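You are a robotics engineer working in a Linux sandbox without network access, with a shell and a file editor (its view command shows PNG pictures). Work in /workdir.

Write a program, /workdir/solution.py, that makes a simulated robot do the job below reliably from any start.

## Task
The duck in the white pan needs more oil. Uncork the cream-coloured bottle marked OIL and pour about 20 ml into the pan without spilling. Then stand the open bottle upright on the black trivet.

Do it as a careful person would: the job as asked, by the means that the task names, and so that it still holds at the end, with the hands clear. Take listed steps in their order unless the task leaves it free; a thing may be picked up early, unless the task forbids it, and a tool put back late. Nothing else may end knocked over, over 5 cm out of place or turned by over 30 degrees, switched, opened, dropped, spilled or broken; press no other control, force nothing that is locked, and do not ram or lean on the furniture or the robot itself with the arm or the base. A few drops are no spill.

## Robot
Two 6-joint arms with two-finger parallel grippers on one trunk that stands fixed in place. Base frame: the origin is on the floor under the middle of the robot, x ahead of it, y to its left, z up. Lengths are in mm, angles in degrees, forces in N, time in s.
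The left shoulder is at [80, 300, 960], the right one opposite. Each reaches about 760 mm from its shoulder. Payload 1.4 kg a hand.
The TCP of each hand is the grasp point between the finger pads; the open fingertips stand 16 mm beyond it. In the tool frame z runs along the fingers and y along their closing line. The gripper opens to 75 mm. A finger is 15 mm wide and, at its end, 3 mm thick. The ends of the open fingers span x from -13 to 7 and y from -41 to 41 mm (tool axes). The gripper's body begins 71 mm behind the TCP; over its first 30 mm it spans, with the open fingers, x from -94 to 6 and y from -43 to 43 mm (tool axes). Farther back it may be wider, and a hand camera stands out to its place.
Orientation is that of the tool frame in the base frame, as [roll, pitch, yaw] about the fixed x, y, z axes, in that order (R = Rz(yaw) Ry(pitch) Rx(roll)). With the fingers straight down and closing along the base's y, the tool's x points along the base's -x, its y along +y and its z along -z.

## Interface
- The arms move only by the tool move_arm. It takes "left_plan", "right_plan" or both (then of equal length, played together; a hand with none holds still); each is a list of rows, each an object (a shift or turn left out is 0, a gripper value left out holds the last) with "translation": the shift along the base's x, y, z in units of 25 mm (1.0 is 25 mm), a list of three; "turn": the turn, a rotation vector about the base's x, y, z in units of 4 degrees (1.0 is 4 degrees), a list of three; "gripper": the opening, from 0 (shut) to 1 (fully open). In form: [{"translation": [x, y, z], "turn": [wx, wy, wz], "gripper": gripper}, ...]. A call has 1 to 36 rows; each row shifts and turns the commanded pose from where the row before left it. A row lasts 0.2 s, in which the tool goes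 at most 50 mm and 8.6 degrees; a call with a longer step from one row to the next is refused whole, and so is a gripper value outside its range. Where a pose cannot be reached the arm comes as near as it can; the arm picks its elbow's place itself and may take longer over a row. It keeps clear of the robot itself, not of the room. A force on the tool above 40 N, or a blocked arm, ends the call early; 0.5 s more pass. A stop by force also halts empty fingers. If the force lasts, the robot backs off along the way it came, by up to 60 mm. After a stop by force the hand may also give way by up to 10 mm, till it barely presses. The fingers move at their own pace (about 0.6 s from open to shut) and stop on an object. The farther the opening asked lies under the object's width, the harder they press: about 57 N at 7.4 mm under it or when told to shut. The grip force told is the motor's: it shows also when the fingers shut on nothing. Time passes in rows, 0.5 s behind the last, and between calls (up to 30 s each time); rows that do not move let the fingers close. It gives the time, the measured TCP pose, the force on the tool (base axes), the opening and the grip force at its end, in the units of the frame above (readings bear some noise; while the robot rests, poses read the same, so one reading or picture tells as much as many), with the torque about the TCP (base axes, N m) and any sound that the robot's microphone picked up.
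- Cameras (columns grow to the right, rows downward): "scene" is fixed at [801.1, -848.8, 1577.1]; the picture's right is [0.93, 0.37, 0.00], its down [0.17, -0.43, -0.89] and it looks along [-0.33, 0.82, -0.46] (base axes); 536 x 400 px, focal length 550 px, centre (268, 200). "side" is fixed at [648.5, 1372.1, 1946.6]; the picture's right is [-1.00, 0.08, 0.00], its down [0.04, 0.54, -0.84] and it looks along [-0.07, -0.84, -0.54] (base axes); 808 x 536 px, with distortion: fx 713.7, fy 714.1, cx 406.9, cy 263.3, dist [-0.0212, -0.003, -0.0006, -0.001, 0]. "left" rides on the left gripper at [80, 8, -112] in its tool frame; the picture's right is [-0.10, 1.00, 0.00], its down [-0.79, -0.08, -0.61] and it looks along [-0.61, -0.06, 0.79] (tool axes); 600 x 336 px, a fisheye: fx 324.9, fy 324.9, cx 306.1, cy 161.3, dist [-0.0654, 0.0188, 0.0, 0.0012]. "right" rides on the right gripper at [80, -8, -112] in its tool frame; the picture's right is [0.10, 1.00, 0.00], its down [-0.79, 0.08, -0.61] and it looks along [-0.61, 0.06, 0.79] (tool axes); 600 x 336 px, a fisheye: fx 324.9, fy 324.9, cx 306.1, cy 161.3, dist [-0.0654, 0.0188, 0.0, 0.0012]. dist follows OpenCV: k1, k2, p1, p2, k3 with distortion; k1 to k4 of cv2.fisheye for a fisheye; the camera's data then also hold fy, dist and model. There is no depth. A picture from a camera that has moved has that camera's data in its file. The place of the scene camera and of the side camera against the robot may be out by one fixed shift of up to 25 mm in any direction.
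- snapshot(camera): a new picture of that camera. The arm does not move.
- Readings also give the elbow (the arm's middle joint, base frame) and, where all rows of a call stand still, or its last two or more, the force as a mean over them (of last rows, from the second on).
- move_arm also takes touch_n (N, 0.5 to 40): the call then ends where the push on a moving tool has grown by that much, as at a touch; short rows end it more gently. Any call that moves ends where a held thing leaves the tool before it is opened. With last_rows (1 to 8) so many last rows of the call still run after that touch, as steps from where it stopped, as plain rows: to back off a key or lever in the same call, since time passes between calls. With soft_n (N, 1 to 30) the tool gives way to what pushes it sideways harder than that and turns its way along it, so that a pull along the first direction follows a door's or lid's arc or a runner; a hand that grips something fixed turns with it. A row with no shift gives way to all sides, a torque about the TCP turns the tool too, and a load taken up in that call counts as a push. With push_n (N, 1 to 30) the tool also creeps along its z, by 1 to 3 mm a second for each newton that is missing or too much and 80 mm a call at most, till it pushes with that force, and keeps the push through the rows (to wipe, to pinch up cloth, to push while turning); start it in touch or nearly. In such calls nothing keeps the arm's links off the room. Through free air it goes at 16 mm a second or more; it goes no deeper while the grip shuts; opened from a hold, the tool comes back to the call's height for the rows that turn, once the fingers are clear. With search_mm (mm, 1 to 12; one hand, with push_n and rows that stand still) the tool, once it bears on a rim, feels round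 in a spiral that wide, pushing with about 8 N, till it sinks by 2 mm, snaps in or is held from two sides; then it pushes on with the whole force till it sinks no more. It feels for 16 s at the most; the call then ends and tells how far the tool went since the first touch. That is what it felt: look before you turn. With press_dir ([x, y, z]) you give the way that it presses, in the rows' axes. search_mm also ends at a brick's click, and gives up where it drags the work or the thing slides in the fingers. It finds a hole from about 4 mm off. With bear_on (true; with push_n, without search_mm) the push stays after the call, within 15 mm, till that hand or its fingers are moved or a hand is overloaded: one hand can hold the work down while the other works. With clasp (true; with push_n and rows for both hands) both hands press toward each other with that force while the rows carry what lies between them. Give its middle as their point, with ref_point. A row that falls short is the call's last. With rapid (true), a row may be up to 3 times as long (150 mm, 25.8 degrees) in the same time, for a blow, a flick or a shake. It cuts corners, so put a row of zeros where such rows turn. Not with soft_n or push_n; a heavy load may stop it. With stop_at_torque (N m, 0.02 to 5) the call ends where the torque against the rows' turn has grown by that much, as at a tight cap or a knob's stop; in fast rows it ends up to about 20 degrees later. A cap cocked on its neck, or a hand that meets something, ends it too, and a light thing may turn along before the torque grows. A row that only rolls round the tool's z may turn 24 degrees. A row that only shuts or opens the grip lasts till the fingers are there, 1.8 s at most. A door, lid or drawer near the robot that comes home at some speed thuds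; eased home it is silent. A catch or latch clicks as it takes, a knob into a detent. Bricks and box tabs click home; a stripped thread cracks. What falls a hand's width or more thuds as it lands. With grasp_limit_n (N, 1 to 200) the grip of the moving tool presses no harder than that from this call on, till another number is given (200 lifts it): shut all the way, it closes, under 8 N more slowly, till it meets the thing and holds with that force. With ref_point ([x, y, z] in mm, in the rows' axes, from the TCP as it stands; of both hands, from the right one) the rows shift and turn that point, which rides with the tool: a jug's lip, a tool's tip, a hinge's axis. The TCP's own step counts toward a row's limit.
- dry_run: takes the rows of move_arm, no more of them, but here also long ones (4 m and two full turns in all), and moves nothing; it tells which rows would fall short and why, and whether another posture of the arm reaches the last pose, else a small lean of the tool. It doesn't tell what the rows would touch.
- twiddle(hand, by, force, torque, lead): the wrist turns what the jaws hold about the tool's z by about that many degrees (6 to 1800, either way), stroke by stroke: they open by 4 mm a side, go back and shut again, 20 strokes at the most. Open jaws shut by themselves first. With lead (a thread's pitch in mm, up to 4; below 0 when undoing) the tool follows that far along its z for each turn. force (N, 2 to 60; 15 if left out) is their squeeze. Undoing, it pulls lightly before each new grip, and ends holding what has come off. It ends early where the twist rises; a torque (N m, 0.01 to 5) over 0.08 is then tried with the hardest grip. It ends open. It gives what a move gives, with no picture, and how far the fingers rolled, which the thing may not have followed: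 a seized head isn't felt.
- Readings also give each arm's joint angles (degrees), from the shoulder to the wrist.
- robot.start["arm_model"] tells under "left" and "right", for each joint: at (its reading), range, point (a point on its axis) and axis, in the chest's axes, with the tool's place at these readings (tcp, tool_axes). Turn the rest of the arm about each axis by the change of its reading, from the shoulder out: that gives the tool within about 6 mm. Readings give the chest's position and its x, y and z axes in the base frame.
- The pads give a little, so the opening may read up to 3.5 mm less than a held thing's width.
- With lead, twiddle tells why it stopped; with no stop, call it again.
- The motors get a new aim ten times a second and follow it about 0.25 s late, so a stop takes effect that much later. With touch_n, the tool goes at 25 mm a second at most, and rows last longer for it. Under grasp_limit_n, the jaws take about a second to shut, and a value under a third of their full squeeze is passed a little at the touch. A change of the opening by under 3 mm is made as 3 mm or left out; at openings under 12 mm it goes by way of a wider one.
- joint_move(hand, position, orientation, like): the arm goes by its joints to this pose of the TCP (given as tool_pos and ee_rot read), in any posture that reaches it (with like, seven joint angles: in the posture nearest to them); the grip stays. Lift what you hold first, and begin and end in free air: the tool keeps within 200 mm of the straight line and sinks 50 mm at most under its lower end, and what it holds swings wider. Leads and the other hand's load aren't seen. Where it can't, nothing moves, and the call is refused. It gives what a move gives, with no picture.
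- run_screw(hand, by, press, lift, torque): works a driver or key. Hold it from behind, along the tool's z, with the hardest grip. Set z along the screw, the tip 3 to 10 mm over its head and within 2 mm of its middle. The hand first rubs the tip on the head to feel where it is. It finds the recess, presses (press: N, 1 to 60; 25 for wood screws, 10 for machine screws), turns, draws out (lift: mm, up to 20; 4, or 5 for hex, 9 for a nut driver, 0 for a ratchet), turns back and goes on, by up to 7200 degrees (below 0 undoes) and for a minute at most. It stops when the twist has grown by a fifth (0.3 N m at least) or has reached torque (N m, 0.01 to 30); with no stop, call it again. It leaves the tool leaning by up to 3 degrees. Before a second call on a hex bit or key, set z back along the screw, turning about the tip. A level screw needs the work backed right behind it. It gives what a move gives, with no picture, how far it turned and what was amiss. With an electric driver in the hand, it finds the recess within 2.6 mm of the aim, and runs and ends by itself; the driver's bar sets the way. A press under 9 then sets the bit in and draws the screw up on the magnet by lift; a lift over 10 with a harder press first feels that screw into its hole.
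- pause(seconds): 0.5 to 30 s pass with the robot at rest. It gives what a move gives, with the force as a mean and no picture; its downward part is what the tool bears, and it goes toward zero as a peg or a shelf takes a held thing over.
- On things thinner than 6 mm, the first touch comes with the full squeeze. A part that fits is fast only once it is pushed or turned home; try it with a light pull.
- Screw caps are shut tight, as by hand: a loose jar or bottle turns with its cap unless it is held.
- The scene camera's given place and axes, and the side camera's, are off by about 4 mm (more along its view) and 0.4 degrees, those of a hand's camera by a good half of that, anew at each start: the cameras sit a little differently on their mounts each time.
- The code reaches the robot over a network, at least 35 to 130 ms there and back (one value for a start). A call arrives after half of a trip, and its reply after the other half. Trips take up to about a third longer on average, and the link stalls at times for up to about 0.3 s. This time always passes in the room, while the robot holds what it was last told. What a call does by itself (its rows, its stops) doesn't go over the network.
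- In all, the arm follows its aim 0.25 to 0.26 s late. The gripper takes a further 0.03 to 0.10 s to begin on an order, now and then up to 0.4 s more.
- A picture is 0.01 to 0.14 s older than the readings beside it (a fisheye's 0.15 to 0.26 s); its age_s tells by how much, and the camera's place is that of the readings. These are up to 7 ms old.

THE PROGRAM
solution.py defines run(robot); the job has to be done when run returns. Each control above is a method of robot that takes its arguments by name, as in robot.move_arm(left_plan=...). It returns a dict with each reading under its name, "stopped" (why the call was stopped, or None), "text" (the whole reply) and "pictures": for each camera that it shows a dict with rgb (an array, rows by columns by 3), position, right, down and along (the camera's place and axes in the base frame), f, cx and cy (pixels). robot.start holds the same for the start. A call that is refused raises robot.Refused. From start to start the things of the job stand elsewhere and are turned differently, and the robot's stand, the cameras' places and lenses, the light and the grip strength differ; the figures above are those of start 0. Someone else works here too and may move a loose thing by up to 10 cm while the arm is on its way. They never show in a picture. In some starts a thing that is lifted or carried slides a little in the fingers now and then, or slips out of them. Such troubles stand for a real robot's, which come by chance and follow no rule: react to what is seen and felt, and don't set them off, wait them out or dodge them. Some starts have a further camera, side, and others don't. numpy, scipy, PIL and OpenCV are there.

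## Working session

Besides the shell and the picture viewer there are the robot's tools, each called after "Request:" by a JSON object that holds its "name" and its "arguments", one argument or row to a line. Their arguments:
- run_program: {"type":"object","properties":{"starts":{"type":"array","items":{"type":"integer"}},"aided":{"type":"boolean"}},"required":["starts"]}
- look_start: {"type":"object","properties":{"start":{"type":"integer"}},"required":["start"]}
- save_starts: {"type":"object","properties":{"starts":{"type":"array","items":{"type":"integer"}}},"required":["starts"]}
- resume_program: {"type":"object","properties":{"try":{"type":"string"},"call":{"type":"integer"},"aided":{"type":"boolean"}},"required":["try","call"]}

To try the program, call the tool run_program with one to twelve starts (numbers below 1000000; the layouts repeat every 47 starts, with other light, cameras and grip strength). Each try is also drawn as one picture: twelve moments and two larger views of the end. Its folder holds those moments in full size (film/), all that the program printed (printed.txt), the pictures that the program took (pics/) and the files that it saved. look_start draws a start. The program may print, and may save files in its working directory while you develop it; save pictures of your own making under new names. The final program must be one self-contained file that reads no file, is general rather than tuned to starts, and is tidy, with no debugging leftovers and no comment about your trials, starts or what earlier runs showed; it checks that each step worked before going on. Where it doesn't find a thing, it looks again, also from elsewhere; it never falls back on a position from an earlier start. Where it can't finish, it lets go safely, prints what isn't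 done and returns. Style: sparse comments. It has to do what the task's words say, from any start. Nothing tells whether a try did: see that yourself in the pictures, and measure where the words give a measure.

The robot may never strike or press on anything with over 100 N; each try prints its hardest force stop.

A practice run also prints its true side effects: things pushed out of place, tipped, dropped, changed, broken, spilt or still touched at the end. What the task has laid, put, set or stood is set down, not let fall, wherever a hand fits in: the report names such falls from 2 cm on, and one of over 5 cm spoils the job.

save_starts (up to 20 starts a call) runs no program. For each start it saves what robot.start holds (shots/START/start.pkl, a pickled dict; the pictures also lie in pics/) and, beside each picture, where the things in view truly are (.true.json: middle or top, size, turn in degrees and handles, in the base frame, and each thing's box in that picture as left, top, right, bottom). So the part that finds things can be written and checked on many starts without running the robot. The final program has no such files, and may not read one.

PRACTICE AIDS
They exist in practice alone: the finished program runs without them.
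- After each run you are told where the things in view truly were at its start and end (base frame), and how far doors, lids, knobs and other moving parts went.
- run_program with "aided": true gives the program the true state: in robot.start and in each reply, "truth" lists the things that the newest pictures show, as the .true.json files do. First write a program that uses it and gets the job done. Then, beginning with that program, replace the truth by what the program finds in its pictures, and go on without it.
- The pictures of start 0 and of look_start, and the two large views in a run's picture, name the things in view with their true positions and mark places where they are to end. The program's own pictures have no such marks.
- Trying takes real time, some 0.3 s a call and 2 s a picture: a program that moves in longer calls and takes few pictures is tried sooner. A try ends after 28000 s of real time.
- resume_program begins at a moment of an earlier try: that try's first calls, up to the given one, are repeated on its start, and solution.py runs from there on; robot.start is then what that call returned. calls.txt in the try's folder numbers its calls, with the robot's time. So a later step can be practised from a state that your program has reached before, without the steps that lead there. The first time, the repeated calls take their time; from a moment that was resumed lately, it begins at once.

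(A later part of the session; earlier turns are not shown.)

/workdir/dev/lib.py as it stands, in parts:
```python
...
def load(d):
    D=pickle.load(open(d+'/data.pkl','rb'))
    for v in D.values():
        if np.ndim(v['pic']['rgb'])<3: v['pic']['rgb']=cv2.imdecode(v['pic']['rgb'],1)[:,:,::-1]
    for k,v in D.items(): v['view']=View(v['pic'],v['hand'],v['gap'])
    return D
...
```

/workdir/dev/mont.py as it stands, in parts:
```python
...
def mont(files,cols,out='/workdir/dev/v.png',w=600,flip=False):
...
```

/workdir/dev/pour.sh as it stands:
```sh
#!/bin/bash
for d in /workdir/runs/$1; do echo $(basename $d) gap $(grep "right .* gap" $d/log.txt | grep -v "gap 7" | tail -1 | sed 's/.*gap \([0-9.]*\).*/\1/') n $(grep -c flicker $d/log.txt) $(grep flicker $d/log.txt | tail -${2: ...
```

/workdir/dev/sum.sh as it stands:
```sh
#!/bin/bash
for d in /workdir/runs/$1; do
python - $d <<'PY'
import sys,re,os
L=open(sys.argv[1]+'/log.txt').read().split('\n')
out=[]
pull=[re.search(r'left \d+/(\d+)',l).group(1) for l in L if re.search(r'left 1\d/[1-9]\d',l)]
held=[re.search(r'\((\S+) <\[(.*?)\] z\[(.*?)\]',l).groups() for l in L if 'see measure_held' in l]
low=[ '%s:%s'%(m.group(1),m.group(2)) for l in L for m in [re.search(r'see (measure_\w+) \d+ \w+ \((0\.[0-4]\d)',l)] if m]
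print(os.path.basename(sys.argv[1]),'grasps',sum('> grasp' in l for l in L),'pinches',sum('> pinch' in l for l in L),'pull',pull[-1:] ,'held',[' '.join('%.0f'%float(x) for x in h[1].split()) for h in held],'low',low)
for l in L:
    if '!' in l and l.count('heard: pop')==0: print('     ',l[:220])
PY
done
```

Request:
{"name": "run_program", "arguments": {
  "starts": [33,34,35,36,37,38]
}}

```text
start 33: the program ran to its end; ended at 199 s after 275 calls; force stops 0; side effects: none; picture: runs/048_start33/film.png
truly, at the start (base frame, mm): oil bottle middle [429.0, -200.0, 976.0], turned 85.0 degrees; shallow casserole pan middle [820.0, -210.0, 934.0], turned -90.0 degrees; trivet top [490.0, -19.0, 918.0], turned 127.0 degrees; cork stopper middle [429.0, -200.0, 1055.0], turned 85.0 degrees; trivet middle [490.0, -19.0, 909.0], turned 127.0 degrees; middle zone key middle [674.0, -295.0, 905.0], slid to -0.0 (shut 0.0, open 2.0); right zone key middle [674.0, -350.0, 905.0], slid to -0.0 (shut 0.0, open 2.0); left zone key middle [674.0, -240.0, 905.0], slid to -0.0 (shut 0.0, open 2.0); plus key middle [674.0, -175.0, 905.0], slid to -0.0 (shut 0.0, open 2.0); top drawer unit drawer middle [690.0, 250.0, 777.0], slid to 0.0 (shut 0.0, open 635.0); minus key middle [674.0, -135.0, 905.0], slid to -0.0 (shut 0.0, open 2.0); duck piece middle [715.0, -236.0, 921.0], turned -90.0 degrees; top pan drawer unit pan drawer middle [689.0, -450.0, 776.0], slid to 0.0 (shut 0.0, open 635.0); duck piece middle [730.0, -290.0, 921.0], turned -90.0 degrees; hob power key middle [674.0, -90.0, 905.0], slid to -0.0 (shut 0.0, open 2.0); duck piece middle [735.0, -207.0, 919.0], turned -90.0 degrees
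truly, at the end (base frame, mm): oil bottle middle [480.0, -11.0, 994.0], turned 124.0 degrees; shallow casserole pan middle [820.0, -210.0, 934.0], turned -90.0 degrees; trivet top [490.0, -19.0, 918.0], turned 127.0 degrees; trivet middle [490.0, -19.0, 909.0], turned 127.0 degrees; cork stopper middle [499.0, 182.0, 913.0], turned -103.0 degrees; hob power key middle [674.0, -90.0, 905.0], slid to -0.0 (shut 0.0, open 2.0); minus key middle [674.0, -135.0, 905.0], slid to -0.0 (shut 0.0, open 2.0); plus key middle [674.0, -175.0, 905.0], slid to -0.0 (shut 0.0, open 2.0); left zone key middle [674.0, -240.0, 905.0], slid to -0.0 (shut 0.0, open 2.0); duck piece middle [729.0, -143.0, 918.0], turned -110.0 degrees; duck piece middle [748.0, -107.0, 924.0], turned -91.0 degrees; duck piece middle [741.0, -170.0, 925.0], turned -41.0 degrees; duck piece middle [735.0, -206.0, 919.0], turned -90.0 degrees; duck piece middle [718.0, -234.0, 921.0], turned -91.0 degrees; duck piece middle [760.0, -132.0, 920.0], turned -82.0 degrees; middle zone key middle [674.0, -295.0, 905.0], slid to -0.0 (shut 0.0, open 2.0)
truly, parts that move: middle zone key slides from 0 (shut) to 2 (open) mm: -0 at the start, -0 to -0 on the way, -0 at the end; right zone key slides from 0 (shut) to 2 (open) mm: -0 at the start, -0 to -0 on the way, -0 at the end; left zone key slides from 0 (shut) to 2 (open) mm: -0 at the start, -0 to -0 on the way, -0 at the end; plus key slides from 0 (shut) to 2 (open) mm: -0 at the start, -0 to -0 on the way, -0 at the end; top drawer unit drawer slides from 0 (shut) to 635 (open) mm: 0 at the start, 0 to 0 on the way, 0 at the end; minus key slides from 0 (shut) to 2 (open) mm: -0 at the start, -0 to -0 on the way, -0 at the end; top pan drawer unit pan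 drawer slides from 0 (shut) to 635 (open) mm: 0 at the start, 0 to 0 on the way, 0 at the end; hob power key slides from 0 (shut) to 2 (open) mm: -0 at the start, -0 to -0 on the way, -0 at the end

start 34: the program ran to its end; ended at 201 s after 296 calls; force stops 0; side effects: none; picture: runs/048_start34/film.png
truly, at the start (base frame, mm): oil bottle middle [393.0, -119.0, 976.0], turned 109.0 degrees; shallow casserole pan middle [770.0, -60.0, 934.0], turned -90.0 degrees; trivet top [419.0, 214.0, 918.0], turned -81.0 degrees; trivet middle [419.0, 214.0, 909.0], turned -81.0 degrees; cork stopper middle [393.0, -119.0, 1055.0], turned 109.0 degrees; hob power key middle [624.0, 60.0, 905.0], slid to -0.0 (shut 0.0, open 2.0); top drawer unit drawer middle [640.0, 400.0, 777.0], slid to 0.0 (shut 0.0, open 635.0); slotted turner middle [758.0, 267.0, 916.0], turned -2.0 degrees; steel mixing bowl middle [715.0, 450.0, 950.0], turned -90.0 degrees; minus key middle [624.0, 15.0, 905.0], slid to -0.0 (shut 0.0, open 2.0)
truly, at the end (base frame, mm): oil bottle middle [416.0, 217.0, 994.0], turned 146.0 degrees; shallow casserole pan middle [770.0, -60.0, 934.0], turned -90.0 degrees; trivet top [419.0, 214.0, 918.0], turned -81.0 degrees; trivet middle [419.0, 214.0, 909.0], turned -81.0 degrees; cork stopper middle [424.0, 420.0, 913.0], turned -72.0 degrees; hob power key middle [624.0, 60.0, 905.0], slid to -0.0 (shut 0.0, open 2.0); minus key middle [624.0, 15.0, 905.0], slid to -0.0 (shut 0.0, open 2.0); plus key middle [624.0, -25.0, 905.0], slid to -0.0 (shut 0.0, open 2.0); duck piece middle [668.0, 4.0, 924.0], turned -90.0 degrees; duck piece middle [698.0, 43.0, 924.0], turned -91.0 degrees; duck piece middle [691.0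, 6.0, 920.0], turned -90.0 degrees; duck piece middle [705.0, 16.0, 920.0], turned -92.0 degrees; duck piece middle [685.0, -57.0, 919.0], turned -90.0 degrees; duck piece middle [665.0, -86.0, 921.0], turned -90.0 degrees; duck piece middle [739.0, 30.0, 925.0], turned -105.0 degrees; slotted turner middle [758.0, 267.0, 916.0], turned -2.0 degrees
truly, parts that move: hob power key slides from 0 (shut) to 2 (open) mm: -0 at the start, -0 to -0 on the way, -0 at the end; top drawer unit drawer slides from 0 (shut) to 635 (open) mm: 0 at the start, 0 to 0 on the way, 0 at the end; minus key slides from 0 (shut) to 2 (open) mm: -0 at the start, -0 to -0 on the way, -0 at the end; right zone key slides from 0 (shut) to 2 (open) mm: -0 at the start, -0 to -0 on the way, -0 at the end; middle zone key slides from 0 (shut) to 2 (open) mm: -0 at the start, -0 to -0 on the way, -0 at the end; left zone key slides from 0 (shut) to 2 (open) mm: -0 at the start, -0 to -0 on the way, -0 at the end; plus key slides from 0 (shut) to 2 (open) mm: -0 at the start, -0 to -0 on the way, -0 at the end

start 35: the program ran to its end; ended at 182 s after 286 calls; force stops 0; side effects: duck was pushed out of place; duck was pushed out of place; duck was pushed out of place; duck was pushed out of place; duck was pushed out of place; duck was pushed out of place; picture: runs/048_start35/film.png
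truly, at the start (base frame, mm): oil bottle middle [408.0, -40.0, 976.0], turned -123.0 degrees; shallow casserole pan middle [770.0, -60.0, 934.0], turned -90.0 degrees; trivet top [445.0, 139.0, 918.0], turned 101.0 degrees; trivet middle [445.0, 139.0, 909.0], turned 101.0 degrees; cork stopper middle [408.0, -40.0, 1055.0], turned -123.0 degrees; hob power key middle [624.0, 60.0, 905.0], slid to -0.0 (shut 0.0, open 2.0); top drawer unit drawer middle [640.0, 400.0, 777.0], slid to 0.0 (shut 0.0, open 635.0); slotted turner middle [758.0, 267.0, 916.0], turned -2.0 degrees; steel mixing bowl middle [715.0, 450.0, 950.0], turned -90.0 degrees; minus key middle [624.0, 15.0, 905.0], slid to -0.0 (shut 0.0, open 2.0)
truly, at the end (base frame, mm): oil bottle middle [458.0, 141.0, 994.0], turned -132.0 degrees; shallow casserole pan middle [770.0, -60.0, 934.0], turned -90.0 degrees; trivet top [445.0, 139.0, 918.0], turned 101.0 degrees; trivet middle [445.0, 139.0, 909.0], turned 101.0 degrees; cork stopper middle [467.0, 352.0, 913.0], turned 6.0 degrees; hob power key middle [624.0, 60.0, 905.0], slid to -0.0 (shut 0.0, open 2.0); minus key middle [624.0, 15.0, 905.0], slid to -0.0 (shut 0.0, open 2.0); plus key middle [624.0, -25.0, 905.0], slid to -0.0 (shut 0.0, open 2.0); left zone key middle [624.0, -90.0, 905.0], slid to -0.0 (shut 0.0, open 2.0); duck piece middle [698.0, 43.0, 924.0], turned -90.0 degrees; duck piece middle [665.0, -86.0, 921.0], turned -91.0 degrees; duck piece middle [700.0, -18.0, 925.0], turned 70.0 degrees; duck piece middle [688.0, -60.0, 920.0], turned -69.0 degrees; middle zone key middle [624.0, -145.0, 905.0], slid to -0.0 (shut 0.0, open 2.0); duck piece middle [748.0, 102.0, 965.0], turned 99.0 degrees; duck piece middle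 [724.0, 12.0, 926.0], turned -134.0 degrees
truly, parts that move: hob power key slides from 0 (shut) to 2 (open) mm: -0 at the start, -0 to -0 on the way, -0 at the end; top drawer unit drawer slides from 0 (shut) to 635 (open) mm: 0 at the start, 0 to 0 on the way, 0 at the end; minus key slides from 0 (shut) to 2 (open) mm: -0 at the start, -0 to -0 on the way, -0 at the end; middle zone key slides from 0 (shut) to 2 (open) mm: -0 at the start, -0 to -0 on the way, -0 at the end; left zone key slides from 0 (shut) to 2 (open) mm: -0 at the start, -0 to -0 on the way, -0 at the end; right zone key slides from 0 (shut) to 2 (open) mm: -0 at the start, -0 to -0 on the way, -0 at the end; plus key slides from 0 (shut) to 2 (open) mm: -0 at the start, -0 to -0 on the way, -0 at the end

start 36: the program ran to its end; ended at 208 s after 334 calls; force stops 0; side effects: none; picture: runs/048_start36/film.png
truly, at the start (base frame, mm): oil bottle middle [426.0, -131.0, 976.0], turned 23.0 degrees; shallow casserole pan middle [770.0, -60.0, 934.0], turned -90.0 degrees; trivet top [450.0, 193.0, 918.0], turned 164.0 degrees; trivet middle [450.0, 193.0, 909.0], turned 164.0 degrees; cork stopper middle [426.0, -131.0, 1055.0], turned 23.0 degrees; hob power key middle [624.0, 60.0, 905.0], slid to -0.0 (shut 0.0, open 2.0); top drawer unit drawer middle [640.0, 400.0, 777.0], slid to 0.0 (shut 0.0, open 635.0); slotted turner middle [758.0, 267.0, 916.0], turned -2.0 degrees; steel mixing bowl middle [715.0, 450.0, 950.0], turned -90.0 degrees; minus key middle [624.0, 15.0, 905.0], slid to -0.0 (shut 0.0, open 2.0)
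truly, at the end (base frame, mm): oil bottle middle [456.0, 188.0, 994.0], turned 52.0 degrees; shallow casserole pan middle [770.0, -60.0, 934.0], turned -90.0 degrees; trivet top [450.0, 193.0, 918.0], turned 164.0 degrees; trivet middle [450.0, 193.0, 909.0], turned 164.0 degrees; cork stopper middle [462.0, 399.0, 913.0], turned -166.0 degrees; hob power key middle [624.0, 60.0, 905.0], slid to -0.0 (shut 0.0, open 2.0); minus key middle [624.0, 15.0, 905.0], slid to -0.0 (shut 0.0, open 2.0); plus key middle [624.0, -25.0, 905.0], slid to -0.0 (shut 0.0, open 2.0); duck piece middle [669.0, 4.0, 924.0], turned -90.0 degrees; duck piece middle [698.0, 43.0, 924.0], turned -91.0 degrees; left zone key middle [624.0, -90.0, 905.0], slid to -0.0 (shut 0.0, open 2.0); duck piece middle [691.0, 6.0, 920.0], turned -89.0 degrees; duck piece middle [706.0, 18.0, 920.0], turned -91.0 degrees; duck piece middle [685.0, -57.0, 919.0], turned -90.0 degrees; duck piece middle [665.0, -86.0, 921.0], turned -90.0 degrees; duck piece middle [729.0, 52.0, 925.0], turned -90.0 degrees
truly, parts that move: hob power key slides from 0 (shut) to 2 (open) mm: -0 at the start, -0 to -0 on the way, -0 at the end; top drawer unit drawer slides from 0 (shut) to 635 (open) mm: 0 at the start, 0 to 0 on the way, 0 at the end; minus key slides from 0 (shut) to 2 (open) mm: -0 at the start, -0 to -0 on the way, -0 at the end; right zone key slides from 0 (shut) to 2 (open) mm: -0 at the start, -0 to -0 on the way, -0 at the end; middle zone key slides from 0 (shut) to 2 (open) mm: -0 at the start, -0 to -0 on the way, -0 at the end; left zone key slides from 0 (shut) to 2 (open) mm: -0 at the start, -0 to -0 on the way, -0 at the end; plus key slides from 0 (shut) to 2 (open) mm: -0 at the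 start, -0 to -0 on the way, -0 at the end

start 37: the program ran to its end; ended at 279 s after 385 calls; force stops 1, the hardest at 40 N; side effects: something was spilt; picture: runs/048_start37/film.png
truly, at the start (base frame, mm): oil bottle middle [486.0, -66.0, 976.0], turned 179.0 degrees; shallow casserole pan middle [770.0, -60.0, 934.0], turned -90.0 degrees; trivet top [422.0, 216.0, 918.0], turned -169.0 degrees; trivet middle [422.0, 216.0, 909.0], turned -169.0 degrees; cork stopper middle [486.0, -66.0, 1055.0], turned 179.0 degrees; hob power key middle [624.0, 60.0, 905.0], slid to -0.0 (shut 0.0, open 2.0); top drawer unit drawer middle [640.0, 400.0, 777.0], slid to 0.0 (shut 0.0, open 635.0); slotted turner middle [758.0, 267.0, 916.0], turned -2.0 degrees; steel mixing bowl middle [715.0, 450.0, 950.0], turned -90.0 degrees; minus key middle [624.0, 15.0, 905.0], slid to -0.0 (shut 0.0, open 2.0)
truly, at the end (base frame, mm): oil bottle middle [418.0, 206.0, 994.0], turned -128.0 degrees; shallow casserole pan middle [770.0, -60.0, 934.0], turned -90.0 degrees; trivet top [422.0, 216.0, 918.0], turned -169.0 degrees; trivet middle [422.0, 216.0, 909.0], turned -169.0 degrees; cork stopper middle [433.0, 424.0, 913.0], turned 22.0 degrees; hob power key middle [624.0, 60.0, 905.0], slid to -0.0 (shut 0.0, open 2.0); duck piece middle [638.0, 44.0, 915.0], turned -1.0 degrees; minus key middle [624.0, 15.0, 905.0], slid to -0.0 (shut 0.0, open 2.0); plus key middle [624.0, -25.0, 905.0], slid to -0.0 (shut 0.0, open 2.0); duck piece middle [669.0, -1.0, 924.0], turned -108.0 degrees; left zone key middle [624.0, -90.0, 905.0], slid to -0.0 (shut 0.0, open 2.0); duck piece middle [699.0, 0.0, 918.0], turned -58.0 degrees; duck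 piece middle [713.0, 27.0, 923.0], turned -87.0 degrees; duck piece middle [665.0, -86.0, 921.0], turned -90.0 degrees; duck piece middle [682.0, -65.0, 921.0], turned -13.0 degrees; middle zone key middle [624.0, -145.0, 905.0], slid to -0.0 (shut 0.0, open 2.0)
truly, parts that move: hob power key slides from 0 (shut) to 2 (open) mm: -0 at the start, -0 to -0 on the way, -0 at the end; top drawer unit drawer slides from 0 (shut) to 635 (open) mm: 0 at the start, 0 to 0 on the way, 0 at the end; minus key slides from 0 (shut) to 2 (open) mm: -0 at the start, -0 to -0 on the way, -0 at the end; middle zone key slides from 0 (shut) to 2 (open) mm: -0 at the start, -0 to -0 on the way, -0 at the end; right zone key slides from 0 (shut) to 2 (open) mm: -0 at the start, -0 to -0 on the way, -0 at the end; left zone key slides from 0 (shut) to 2 (open) mm: -0 at the start, -0 to -0 on the way, -0 at the end; plus key slides from 0 (shut) to 2 (open) mm: -0 at the start, -0 to -0 on the way, -0 at the end

start 38: the program ran to its end; ended at 214 s after 302 calls; force stops 0; side effects: none; picture: runs/048_start38/film.png
truly, at the start (base frame, mm): oil bottle middle [573.0, -110.0, 976.0], turned 11.0 degrees; shallow casserole pan middle [770.0, -60.0, 934.0], turned -90.0 degrees; trivet top [478.0, 61.0, 918.0], turned -164.0 degrees; trivet middle [478.0, 61.0, 909.0], turned -164.0 degrees; hob power key middle [624.0, 60.0, 905.0], slid to -0.0 (shut 0.0, open 2.0); top drawer unit drawer middle [640.0, 400.0, 777.0], slid to 0.0 (shut 0.0, open 635.0); slotted turner middle [758.0, 267.0, 916.0], turned -2.0 degrees; steel mixing bowl middle [715.0, 450.0, 950.0], turned -90.0 degrees; minus key middle [624.0, 15.0, 905.0], slid to -0.0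 (shut 0.0, open 2.0)
truly, at the end (base frame, mm): oil bottle middle [498.0, 65.0, 994.0], turned 42.0 degrees; shallow casserole pan middle [770.0, -60.0, 934.0], turned -90.0 degrees; trivet top [478.0, 61.0, 918.0], turned -164.0 degrees; trivet middle [478.0, 61.0, 909.0], turned -164.0 degrees; cork stopper middle [517.0, 281.0, 913.0], turned 178.0 degrees; minus key middle [624.0, 15.0, 905.0], slid to -0.0 (shut 0.0, open 2.0); plus key middle [624.0, -25.0, 905.0], slid to -0.0 (shut 0.0, open 2.0); hob power key middle [624.0, 60.0, 905.0], slid to -0.0 (shut 0.0, open 2.0); left zone key middle [624.0, -90.0, 905.0], slid to -0.0 (shut 0.0, open 2.0); duck piece middle [668.0, 4.0, 924.0], turned -90.0 degrees; duck piece middle [665.0, -86.0, 921.0], turned -90.0 degrees; middle zone key middle [624.0, -145.0, 905.0], slid to -0.0 (shut 0.0, open 2.0); duck piece middle [685.0, -57.0, 919.0], turned -90.0 degrees; duck piece middle [691.0, 6.0, 920.0], turned -90.0 degrees; duck piece middle [698.0, 43.0, 924.0], turned -90.0 degrees; duck piece middle [705.0, 16.0, 920.0], turned -89.0 degrees
truly, parts that move: hob power key slides from 0 (shut) to 2 (open) mm: -0 at the start, -0 to -0 on the way, -0 at the end; top drawer unit drawer slides from 0 (shut) to 635 (open) mm: 0 at the start, 0 to 0 on the way, 0 at the end; minus key slides from 0 (shut) to 2 (open) mm: -0 at the start, -0 to -0 on the way, -0 at the end; middle zone key slides from 0 (shut) to 2 (open) mm: -0 at the start, -0 to -0 on the way, -0 at the end; right zone key slides from 0 (shut) to 2 (open) mm: -0 at the start, -0 to -0 on the way, -0 at the end; left zone key slides from 0 (shut) to 2 (open) mm: -0 at the start, -0 to -0 on the way, -0 at the end; plus key slides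 from 0 (shut) to 2 (open) mm: -0 at the start, -0 to -0 on the way, -0 at the end
```

```bash
cd /workdir; dev/sum.sh '048_*'; dev/pour.sh '048_*' 7; cat runs/048_start3[57]/printed.txt
```

```text
048_start33 grasps 1 pinches 1 pull ['22'] held ['82 -1 28', '83 -2 27', '82 -1 26', '81 -2 27', '82 -2 28', '82 -0 26', '81 -1 19', '81 -0 25', '89 -1 23'] low ['measure_close:0.48', 'measure_close:0.47', 'measure_held:0.43', 'measure_held:0.37', 'measure_rim:0.36', 'measure_held:0.38', 'measure_open:0.49', 'measure_held:0.44', 'measure_open:0.46']
048_start34 grasps 1 pinches 1 pull ['22'] held ['85 0 30', '82 -1 30', '81 -0 30', '81 -2 26', '80 -2 31', '82 -0 31', '82 -2 31'] low ['measure_held:0.42', 'measure_held:0.49', 'measure_held:0.48', 'measure_rim:0.48', 'measure_held:0.44', 'measure_open:0.44']
048_start35 grasps 1 pinches 1 pull ['18'] held ['82 -1 26', '82 -0 24', '82 -0 25', '81 -2 26', '81 -2 27', '82 -1 25', '82 0 25'] low ['measure_close:0.48', 'measure_held:0.49', 'measure_held:0.45', 'measure_held:0.46', 'measure_held:0.44', 'measure_open:0.49']
048_start36 grasps 1 pinches 1 pull ['24'] held ['81 0 28', '81 -1 27', '82 0 28', '79 -2 28', '79 -2 26', '79 -0 26', '81 -1 28'] low ['measure_held:0.43', 'measure_held:0.47', 'measure_held:0.43', 'measure_held:0.48', 'measure_held:0.45']
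048_start37 grasps 2 pinches 1 pull ['30'] held ['84 -0 25', '80 0 30', '82 -1 35', '90 -0 37', '89 -2 39', '89 -2 38', '90 1 42', '89 -0 40'] low ['measure_held:0.36', 'measure_held:0.36', 'measure_held:0.43', 'measure_held:0.47', 'measure_held:0.45', 'measure_open:0.48']
        28.4    ! stopped in row 6 (right hand): the held thing left the tool; the commanded pose is now the measured one ['stopped in row 6 (right hand): the held thing left the tool; the commanded pose is now the measured on
       115.5    ! stopped in row 7 (left hand): the force on the tool passed its limit at 40 N (the readings are from after the stop); the commanded pose is now the measured one ['stopped in row 7 (left hand): the force on the
048_start38 grasps 1 pinches 1 pull ['18'] held ['84 1 29', '86 1 28', '84 1 28', '84 -0 28', '84 -1 28', '85 -0 28', '86 2 28'] low ['measure_open:0.49', 'measure_open:0.45']
048_start33 gap 48.5 n 26 119@82.8[2,1,2,1] 124@83.3[4,4,2,2] 129@83.9[2,2,2,2] 134@84.4[22,1,2,3] 139@84.8[33,29,32,37] 144@87.4[73,53,27,49] 149@87.4[58,74,63,65]
048_start34 gap 48.6 n 32 147@83.4[2,2,2,2] 152@83.7[1,2,2,2] 157@84.4[3,3,3,2] 162@84.9[2,2,3,3] 167@85.3[11,17,18,5] 172@88.2[84,24,31,32] 177@88.2[29,29,19,25]
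048_start35 gap 42.7 n 30 139@88.8[3,3,3,3] 144@89.4[4,3,3,3] 149@89.7[4,4,3,4] 154@90.2[11,8,7,14] 159@90.2[7,9,7,8] 164@92.8[8,43,19,27] 169@92.8[43,30,28,23]
048_start36 gap 42.6 n 38 178@85.8[2,1,1,1] 183@86.4[1,2,1,1] 188@86.6[1,1,1,3] 193@87.1[1,1,2,1] 198@87.8[27,17,17,18] 203@90.4[24,27,21,29] 208@90.4[23,14,16,23]
048_start37 gap 42.5 n 41 202@85.0[3,3,3,3] 207@85.4[11,8,11,4] 212@85.4[5,4,3,3] 217@85.7[8,5,10,11] 222@85.7[14,7,6,10] 227@88.1[22,19,18,15] 232@88.1[19,19,17,20]
048_start38 gap 42.8 n 33 151@85.0[2,3,2,2] 156@85.5[6,2,2,1] 161@85.8[3,2,5,3] 166@85.8[2,2,2,2] 171@86.5[1,34,34,2] 176@88.4[71,58,53,71] 181@88.4[23,23,62,65]
```

View /workdir/runs/048_start35/film.png

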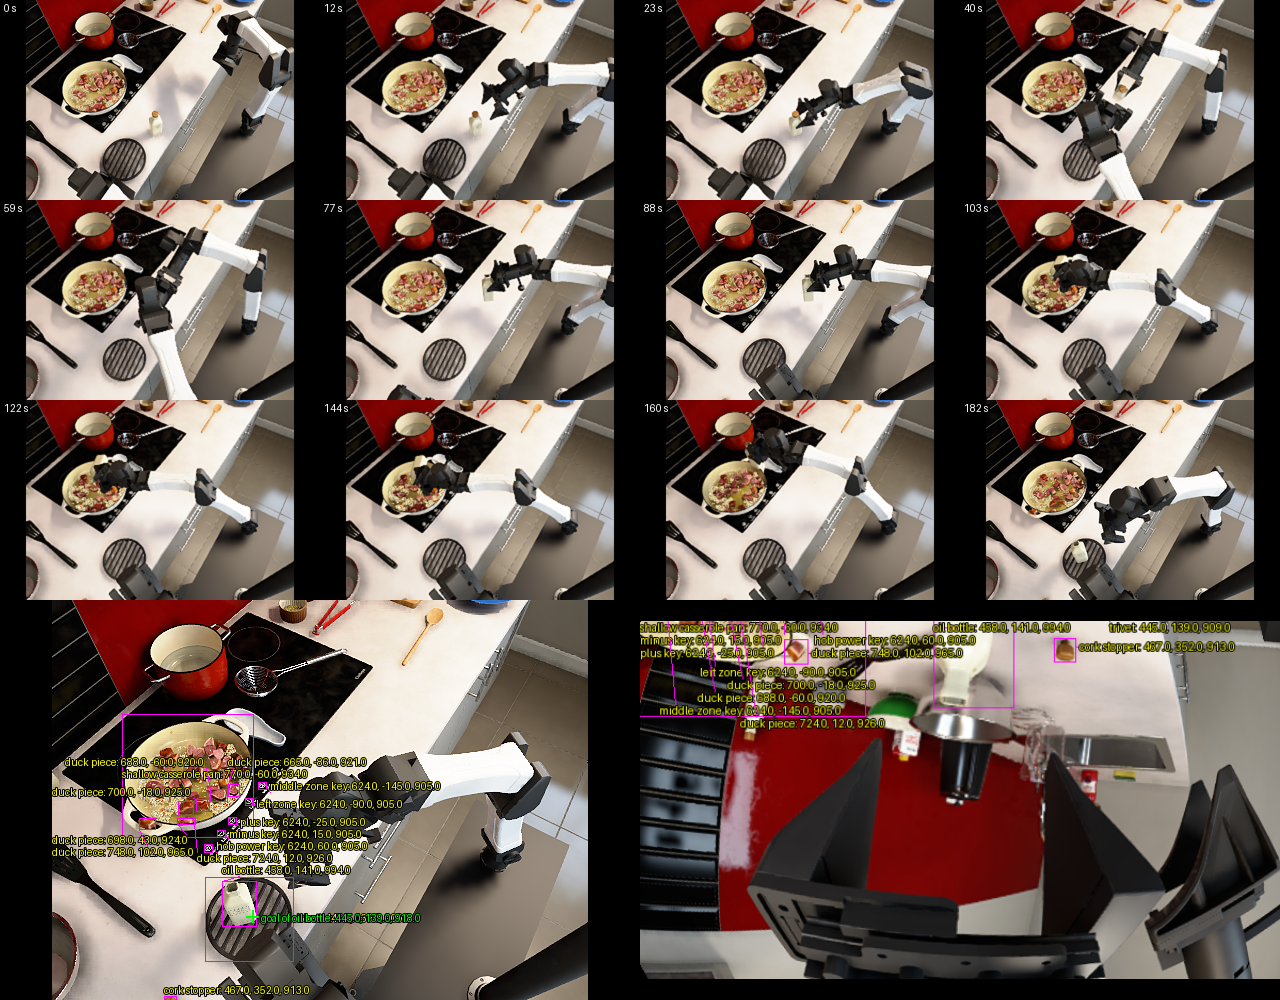

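View /workdir/runs/048_start37/film.png

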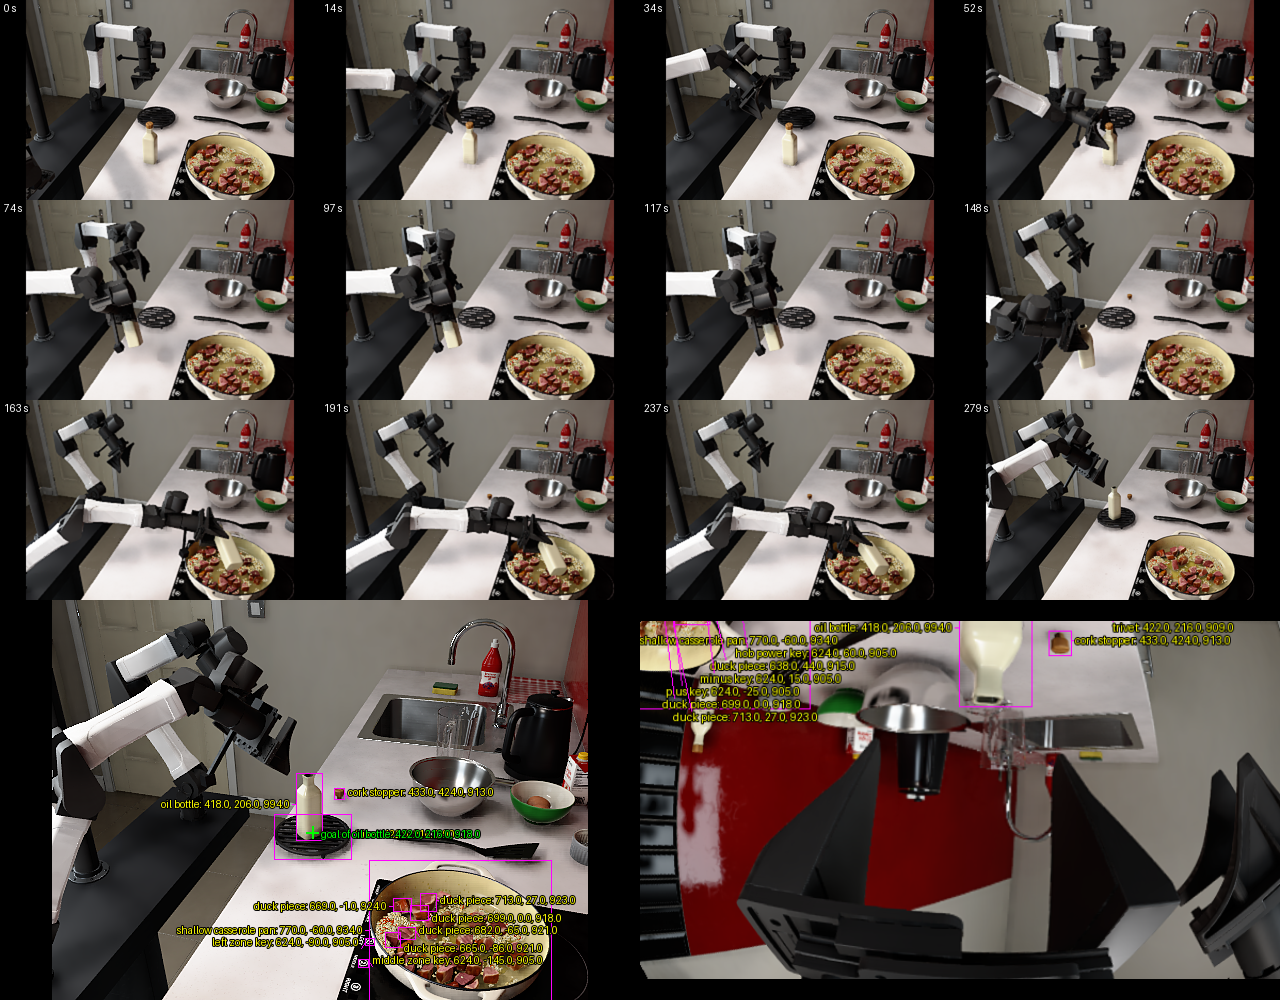

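```bash
cd /workdir; for s in 35 37; do echo == $s; grep -n "> dose\|< dose\|thud\|> stand_on\|< pour\|!" runs/048_start$s/log.txt | cut -c1-200; tail -2 runs/048_start$s/log.txt; ls runs/048_start$s runs/048_start$s/film; done; cat dev/lib.py dev/t34.py dev/mont.py
```

```text
== 35
92:  61.5    ! None ['heard: pop']
173: 103.5 > dose
231: 156.7 < dose None
234: 160.3 < pour None
235: 160.3 > stand_on_trivet
 181.3 < miss (None <[458.8 165.4 948. ] z[-1.8 -1.9] h50>)
 181.3 < stand_on_trivet None
runs/048_start35:
calls.txt
data.pkl
film
film.png
log.txt
pics
printed.txt
solution.py

runs/048_start35/film:
00_0s.png
01_12s.png
02_23s.png
03_40s.png
04_59s.png
05_77s.png
06_88s.png
07_103s.png
08_122s.png
09_144s.png
10_160s.png
11_182s.png
== 37
51:  28.4    ! stopped in row 6 (right hand): the held thing left the tool; the commanded pose is now the measured one ['stopped in row 6 (right hand): the held thing left the tool; the commanded pose
161: 115.5    ! stopped in row 7 (left hand): the force on the tool passed its limit at 40 N (the readings are from after the stop); the commanded pose is now the measured one ['stopped in row 7 (left
168: 121.5    ! None ['heard: pop']
248: 165.4 > dose
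327: 252.6 < dose None
330: 256.6 < pour None
331: 256.6 > stand_on_trivet
 278.5 < miss (None <[411.1 234.3 941. ] z[ 1.5 -4.3] h53>)
 278.5 < stand_on_trivet None
runs/048_start37:
calls.txt
data.pkl
film
film.png
log.txt
pics
printed.txt
solution.py

runs/048_start37/film:
00_0s.png
01_14s.png
02_34s.png
03_52s.png
04_74s.png
05_97s.png
06_117s.png
07_148s.png
08_163s.png
09_191s.png
10_237s.png
11_279s.png
import sys,pickle,glob,time,json,os
sys.path.insert(0,'/workdir/dev')
exec(open('/workdir/parts/1_geo.py').read()); exec(open('/workdir/parts/2_vision.py').read())
from mont import mont
np.set_printoptions(precision=1,suppress=True,linewidth=200)
def thing(T,name):
    L=[t for t in T or [] if t['name']==name and 'centre' in t]
    return L[0] if L else None
def draw(view,shapes,pose,label='',size=300,col=(0,255,0),flip=True,tall=2):
    px=outline(shapes,pose,view)[1] if pose else []
    if len(px)==0: px=view.middle[None]
    c=(px.min(0)+px.max(0))/2; h=max(np.ptp(px,axis=0).max()*0.6,20); k=size*tall/(2*h)
    M=np.array([[k,0,size/2-k*c[0]],[0,k,size*tall/2-k*c[1]]])
    im=cv2.warpAffine(view.rgb[:,:,::-1].astype(np.uint8),M,(size,int(tall*size)),flags=cv2.INTER_CUBIC)
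    for p in px@M[:,:2].T+M[:,2]: cv2.circle(im,tuple(int(round(x)) for x in p),1,col,-1)
    if flip and view.hand is not None: im=im[::-1,::-1].copy()
    for i,l in enumerate(label.split('\n')): cv2.putText(im,l,(3,16+18*i),0,0.5,(255,0,255),2)
    return im
def load(d):
    D=pickle.load(open(d+'/data.pkl','rb'))
    for v in D.values():
        if np.ndim(v['pic']['rgb'])<3: v['pic']['rgb']=cv2.imdecode(v['pic']['rgb'],1)[:,:,::-1]
    for k,v in D.items(): v['view']=View(v['pic'],v['hand'],v['gap'])
    return D
def calls(pattern,name):
    for d in sorted(glob.glob('/workdir/runs/'+pattern)):
        if not os.path.exists(d+'/data.pkl'): continue
        for k,v in load(d).items():
            for c in v.get('calls',[]):
                if c[0]==name: yield os.path.basename(d).replace('start','s')+':%s'%k,v,c[1],c[2]
from lib import *
for run,pan in (('046_start25',(770,-10)),('046_start10',(770,-60))):
    D=pickle.load(open('/workdir/runs/%s/data.pkl'%run,'rb'))
    base=[]; t0=min(v['t'] for v in D.values() if 'first' in v); last=None; n=0
    print(run,'pour watches',t0,max(v['t'] for v in D.values() if 'first' in v))
    for k,v in D.items():
        P=[np.r_[np.array(t['centre'])-[*pan,0],t['yaw'],t['tilt']] for t in v['truth'] or [] if 'duck' in t['name'] and 'centre' in t]
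        moved=[tuple(int(x) for x in p) for p in P if abs(p[3]+90)>2 or p[4]>6]
        if moved and moved!=last and n<4: print('   %.1f'%v['t'],moved[:7]); n+=1
        if moved: last=moved
import sys,cv2,numpy as np,os
def mont(files,cols,out='/workdir/dev/v.png',w=600,flip=False):
    ims=[]
    for f in files:
        im=cv2.imread(f) if isinstance(f,str) else f
        if flip and isinstance(f,str) and ('left' in f or 'right' in f): im=im[::-1,::-1]
        im=cv2.resize(im,(w,int(im.shape[0]*w/im.shape[1])),interpolation=cv2.INTER_CUBIC).copy()
        if isinstance(f,str): cv2.putText(im,os.path.basename(f)[:-4],(5,18),0,0.55,(0,255,0),2)
        ims.append(im)
    rows=[]
    for i in range(0,len(ims),cols):
        r=ims[i:i+cols];H=max(x.shape[0] for x in r)
        r=[cv2.copyMakeBorder(x,0,H-x.shape[0],0,0,0) for x in r]+[np.zeros((H,w,3),np.uint8)]*(cols-len(r))
        rows.append(np.hstack(r))
    cv2.imwrite(out,np.vstack(rows))
if __name__=='__main__':
    mont(sys.argv[3:],int(sys.argv[1]),w=int(sys.argv[2]),flip=True)
```

```bash
cd /workdir/dev; cat > t40.py <<'E'
from lib import *
run=sys.argv[1]; a,b,st=[int(x) for x in sys.argv[2:5]]
D=load('/workdir/runs/'+run)
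K=[k for k,v in D.items() if 'first' in v]
ims=[]
for k in K[a:(b or None):st]:
    im=np.ascontiguousarray(np.asarray(D[k]['pic']['rgb'])[::-1,::-1,2::-1]); cv2.putText(im,'%d t%.1f'%(k,D[k]['t']),(5,18),0,0.6,(0,255,0),2); ims.append(im)
mont(ims,3,w=600)
E
python t40.py 048_start35 -24 0 2
```

```text
(no output)
```

View /workdir/dev/v.png

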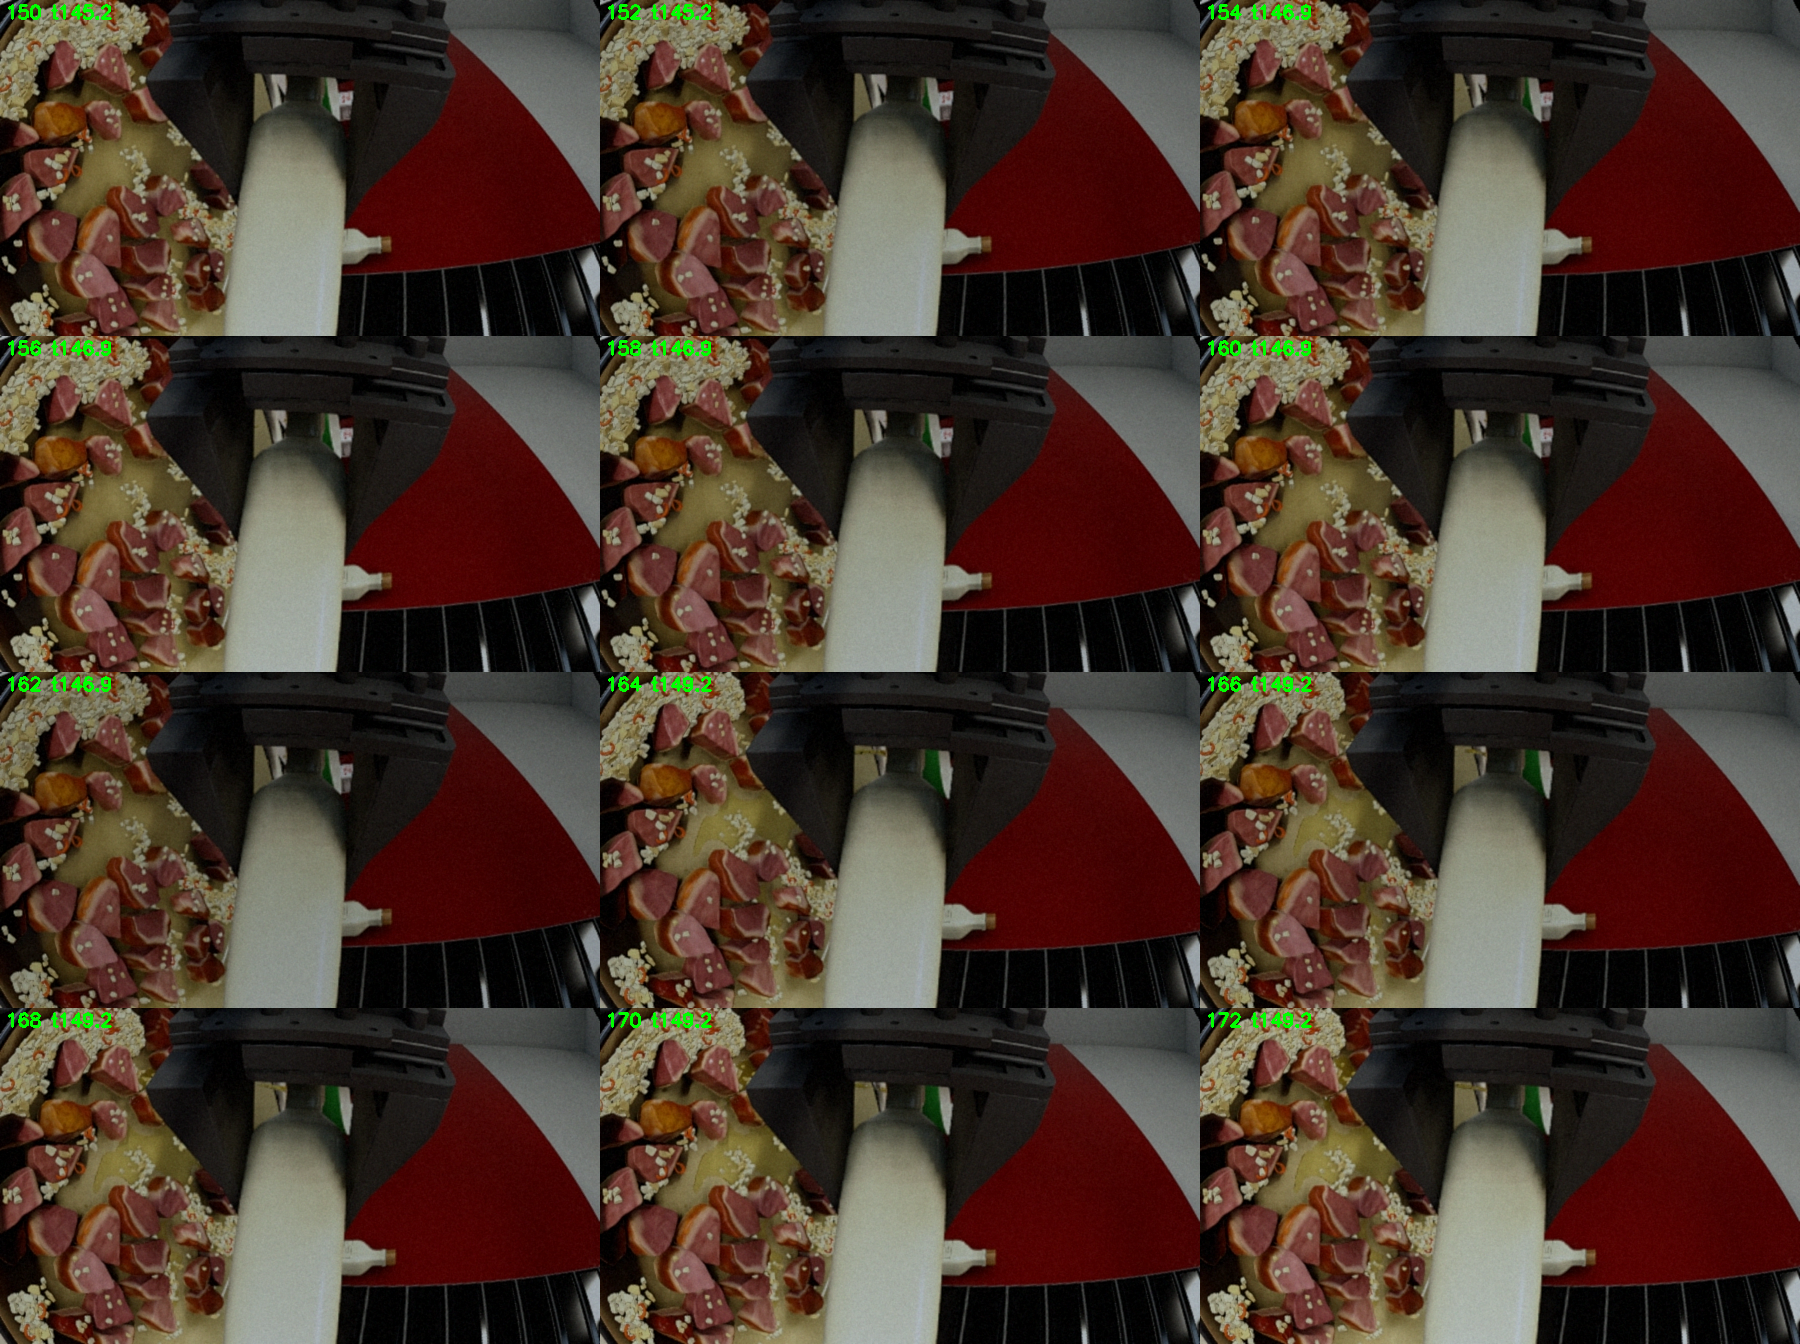

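```bash
cd /workdir/dev; cat > t41.py <<'E'
from lib import *
ims=[]
for f in ['00_0s','09_144s','10_160s','11_182s']:
    im=cv2.imread('/workdir/runs/048_start35/film/%s.png'%f); print(im.shape); ims.append(im[90:270,40:240])
for f in ['00_0s','09_191s','10_237s','11_279s']:
    im=cv2.imread('/workdir/runs/048_start37/film/%s.png'%f); ims.append(im[220:400,300:500])
mont(ims,4,w=480)
E
python t41.py; sed -n 228,260p ../runs/048_start35/log.txt | cut -c1-220
```

```text
(400, 640, 3)
(400, 640, 3)
(400, 640, 3)
(400, 640, 3)
 149.2      right 2/3 [ 742.6  -93.9 1061.5] head 15 pitch 11.1 gap 42.7 F [5.4, 3.1, -1.8] q [ 22.  52.  56.  -7.  97. -94.] [-1. -2. 38.]
 149.2   flicker 164 t  tilt 92.8 [8, 43, 19, 27] 
 149.2   flicker 169 t  tilt 92.8 [43, 30, 28, 23] 
 156.7 < dose None
 160.3      right 15/1 [ 708.  -174.6 1126.9] head 4 pitch 13.1 gap 42.7 F [7.2, 2.5, 1.3] q [14. 42. 47. 15. 99. -7.] [ 3. -2. 23.]
 160.3 < tip_over_pan None
 160.3 < pour None
 160.3 > stand_on_trivet
 160.3 > check_hold
 160.3   see measure_held 174 right (0.468 <[82.3 -1.1 24.8] z[-55.8   0.2] h-176>) 
 160.3 < check_hold None
 160.3 > find_trivet
 160.3   see find_trivet 175 left (0.994 [447.5 145.2 920.5]) 
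 160.3 < find_trivet None
 160.3 > land
 163.9      right 12/1 [ 438.7  139.2 1120.3] head 48 pitch 12.0 gap 42.7 F [2.5, 4.5, -1.2] q [50. 18. 85. -1. 92. -4.] [-0.  2. 28.]
 163.9 > check_hold
 163.9   see measure_held 176 right (0.448 <[81.9  0.5 24.8] z[-55.9   0.1] h-177>) 
 163.9 < check_hold None
 165.9      right 6/1 [ 433.7  139.3 1062.8] head 49 pitch 9.5 gap 42.7 F [2.9, 2.7, 0.4] q [ 50.  18. 100. -19.  91.  -4.] [ 3.  5. 16.]
 167.3      right 4/1 [ 436.4  141.  1046.5] head 49 pitch 10.5 gap 42.7 F [-0.2, -0.4, -0.4] q [ 50.  20. 101. -20.  91.  -4.] [ 4.  5. 19.]
 168.2      right 2/1 [ 436.2  141.2 1046.6] head 49 pitch 10.5 gap 42.7 F [-2.3, -3.1, -2.2] q [ 50.  20. 101. -20.  91.  -4.] [ 4.  6. 23.]
 169.2      right 2/1 [ 437.1  142.1 1049.7] head 49 pitch 10.4 gap 42.7 F [-3.5, -4.5, -4.5] q [ 50.  20. 100. -20.  91.  -4.] [ 4.  5. 24.]
 169.2 > miss <[447.7 145.7 964.9] z[-4.8  1. ] h49>
 169.2   see find_trivet 177 left (0.878 [451.3 143.9 918.3]) 
 169.2   see measure_open 177 left (0.490 <[457.3 144.1 941.8] z[-2.7  1.7] h51>) 
 169.2 < miss ([-6.  -0.2 -0. ] <[457.3 144.1 941.8] z[-2.7  1.7] h51>)
 169.2 > lower_bottle
 169.2 > lower right 130
 170.6      right 1/1 [ 437.5  143.  1048.5] head 49 pitch 10.2 gap 42.7 F [0.6, -0.7, 0.0] q [ 50.  20. 100. -20.  91.  -4.] [ 3.  5. 19.]
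 171.3      right 1/1 [ 438.1  143.1 1043.3] head 49 pitch 10.2 gap 42.7 F [0.3, -0.3, 0.3] q [ 50.  21. 101. -22.  91.  -4.] [ 3.  4. 18.]
 172.1      right 1/1 [ 437.5  142.1 1036.9] head 49 pitch 10.2 gap 42.7 F [0.1, -0.8, 1.0] q [ 50.  21. 102. -23.  91.  -4.] [ 2.  4. 19.]
 173.0      right 1/1 [ 435.9  143.3 1031.1] head 49 pitch 10.3 gap 42.7 F [-2.5, -4.6, -1.2] q [ 50.  21. 103. -24.  91.  -4.] [ 4.  3. 19.]
```

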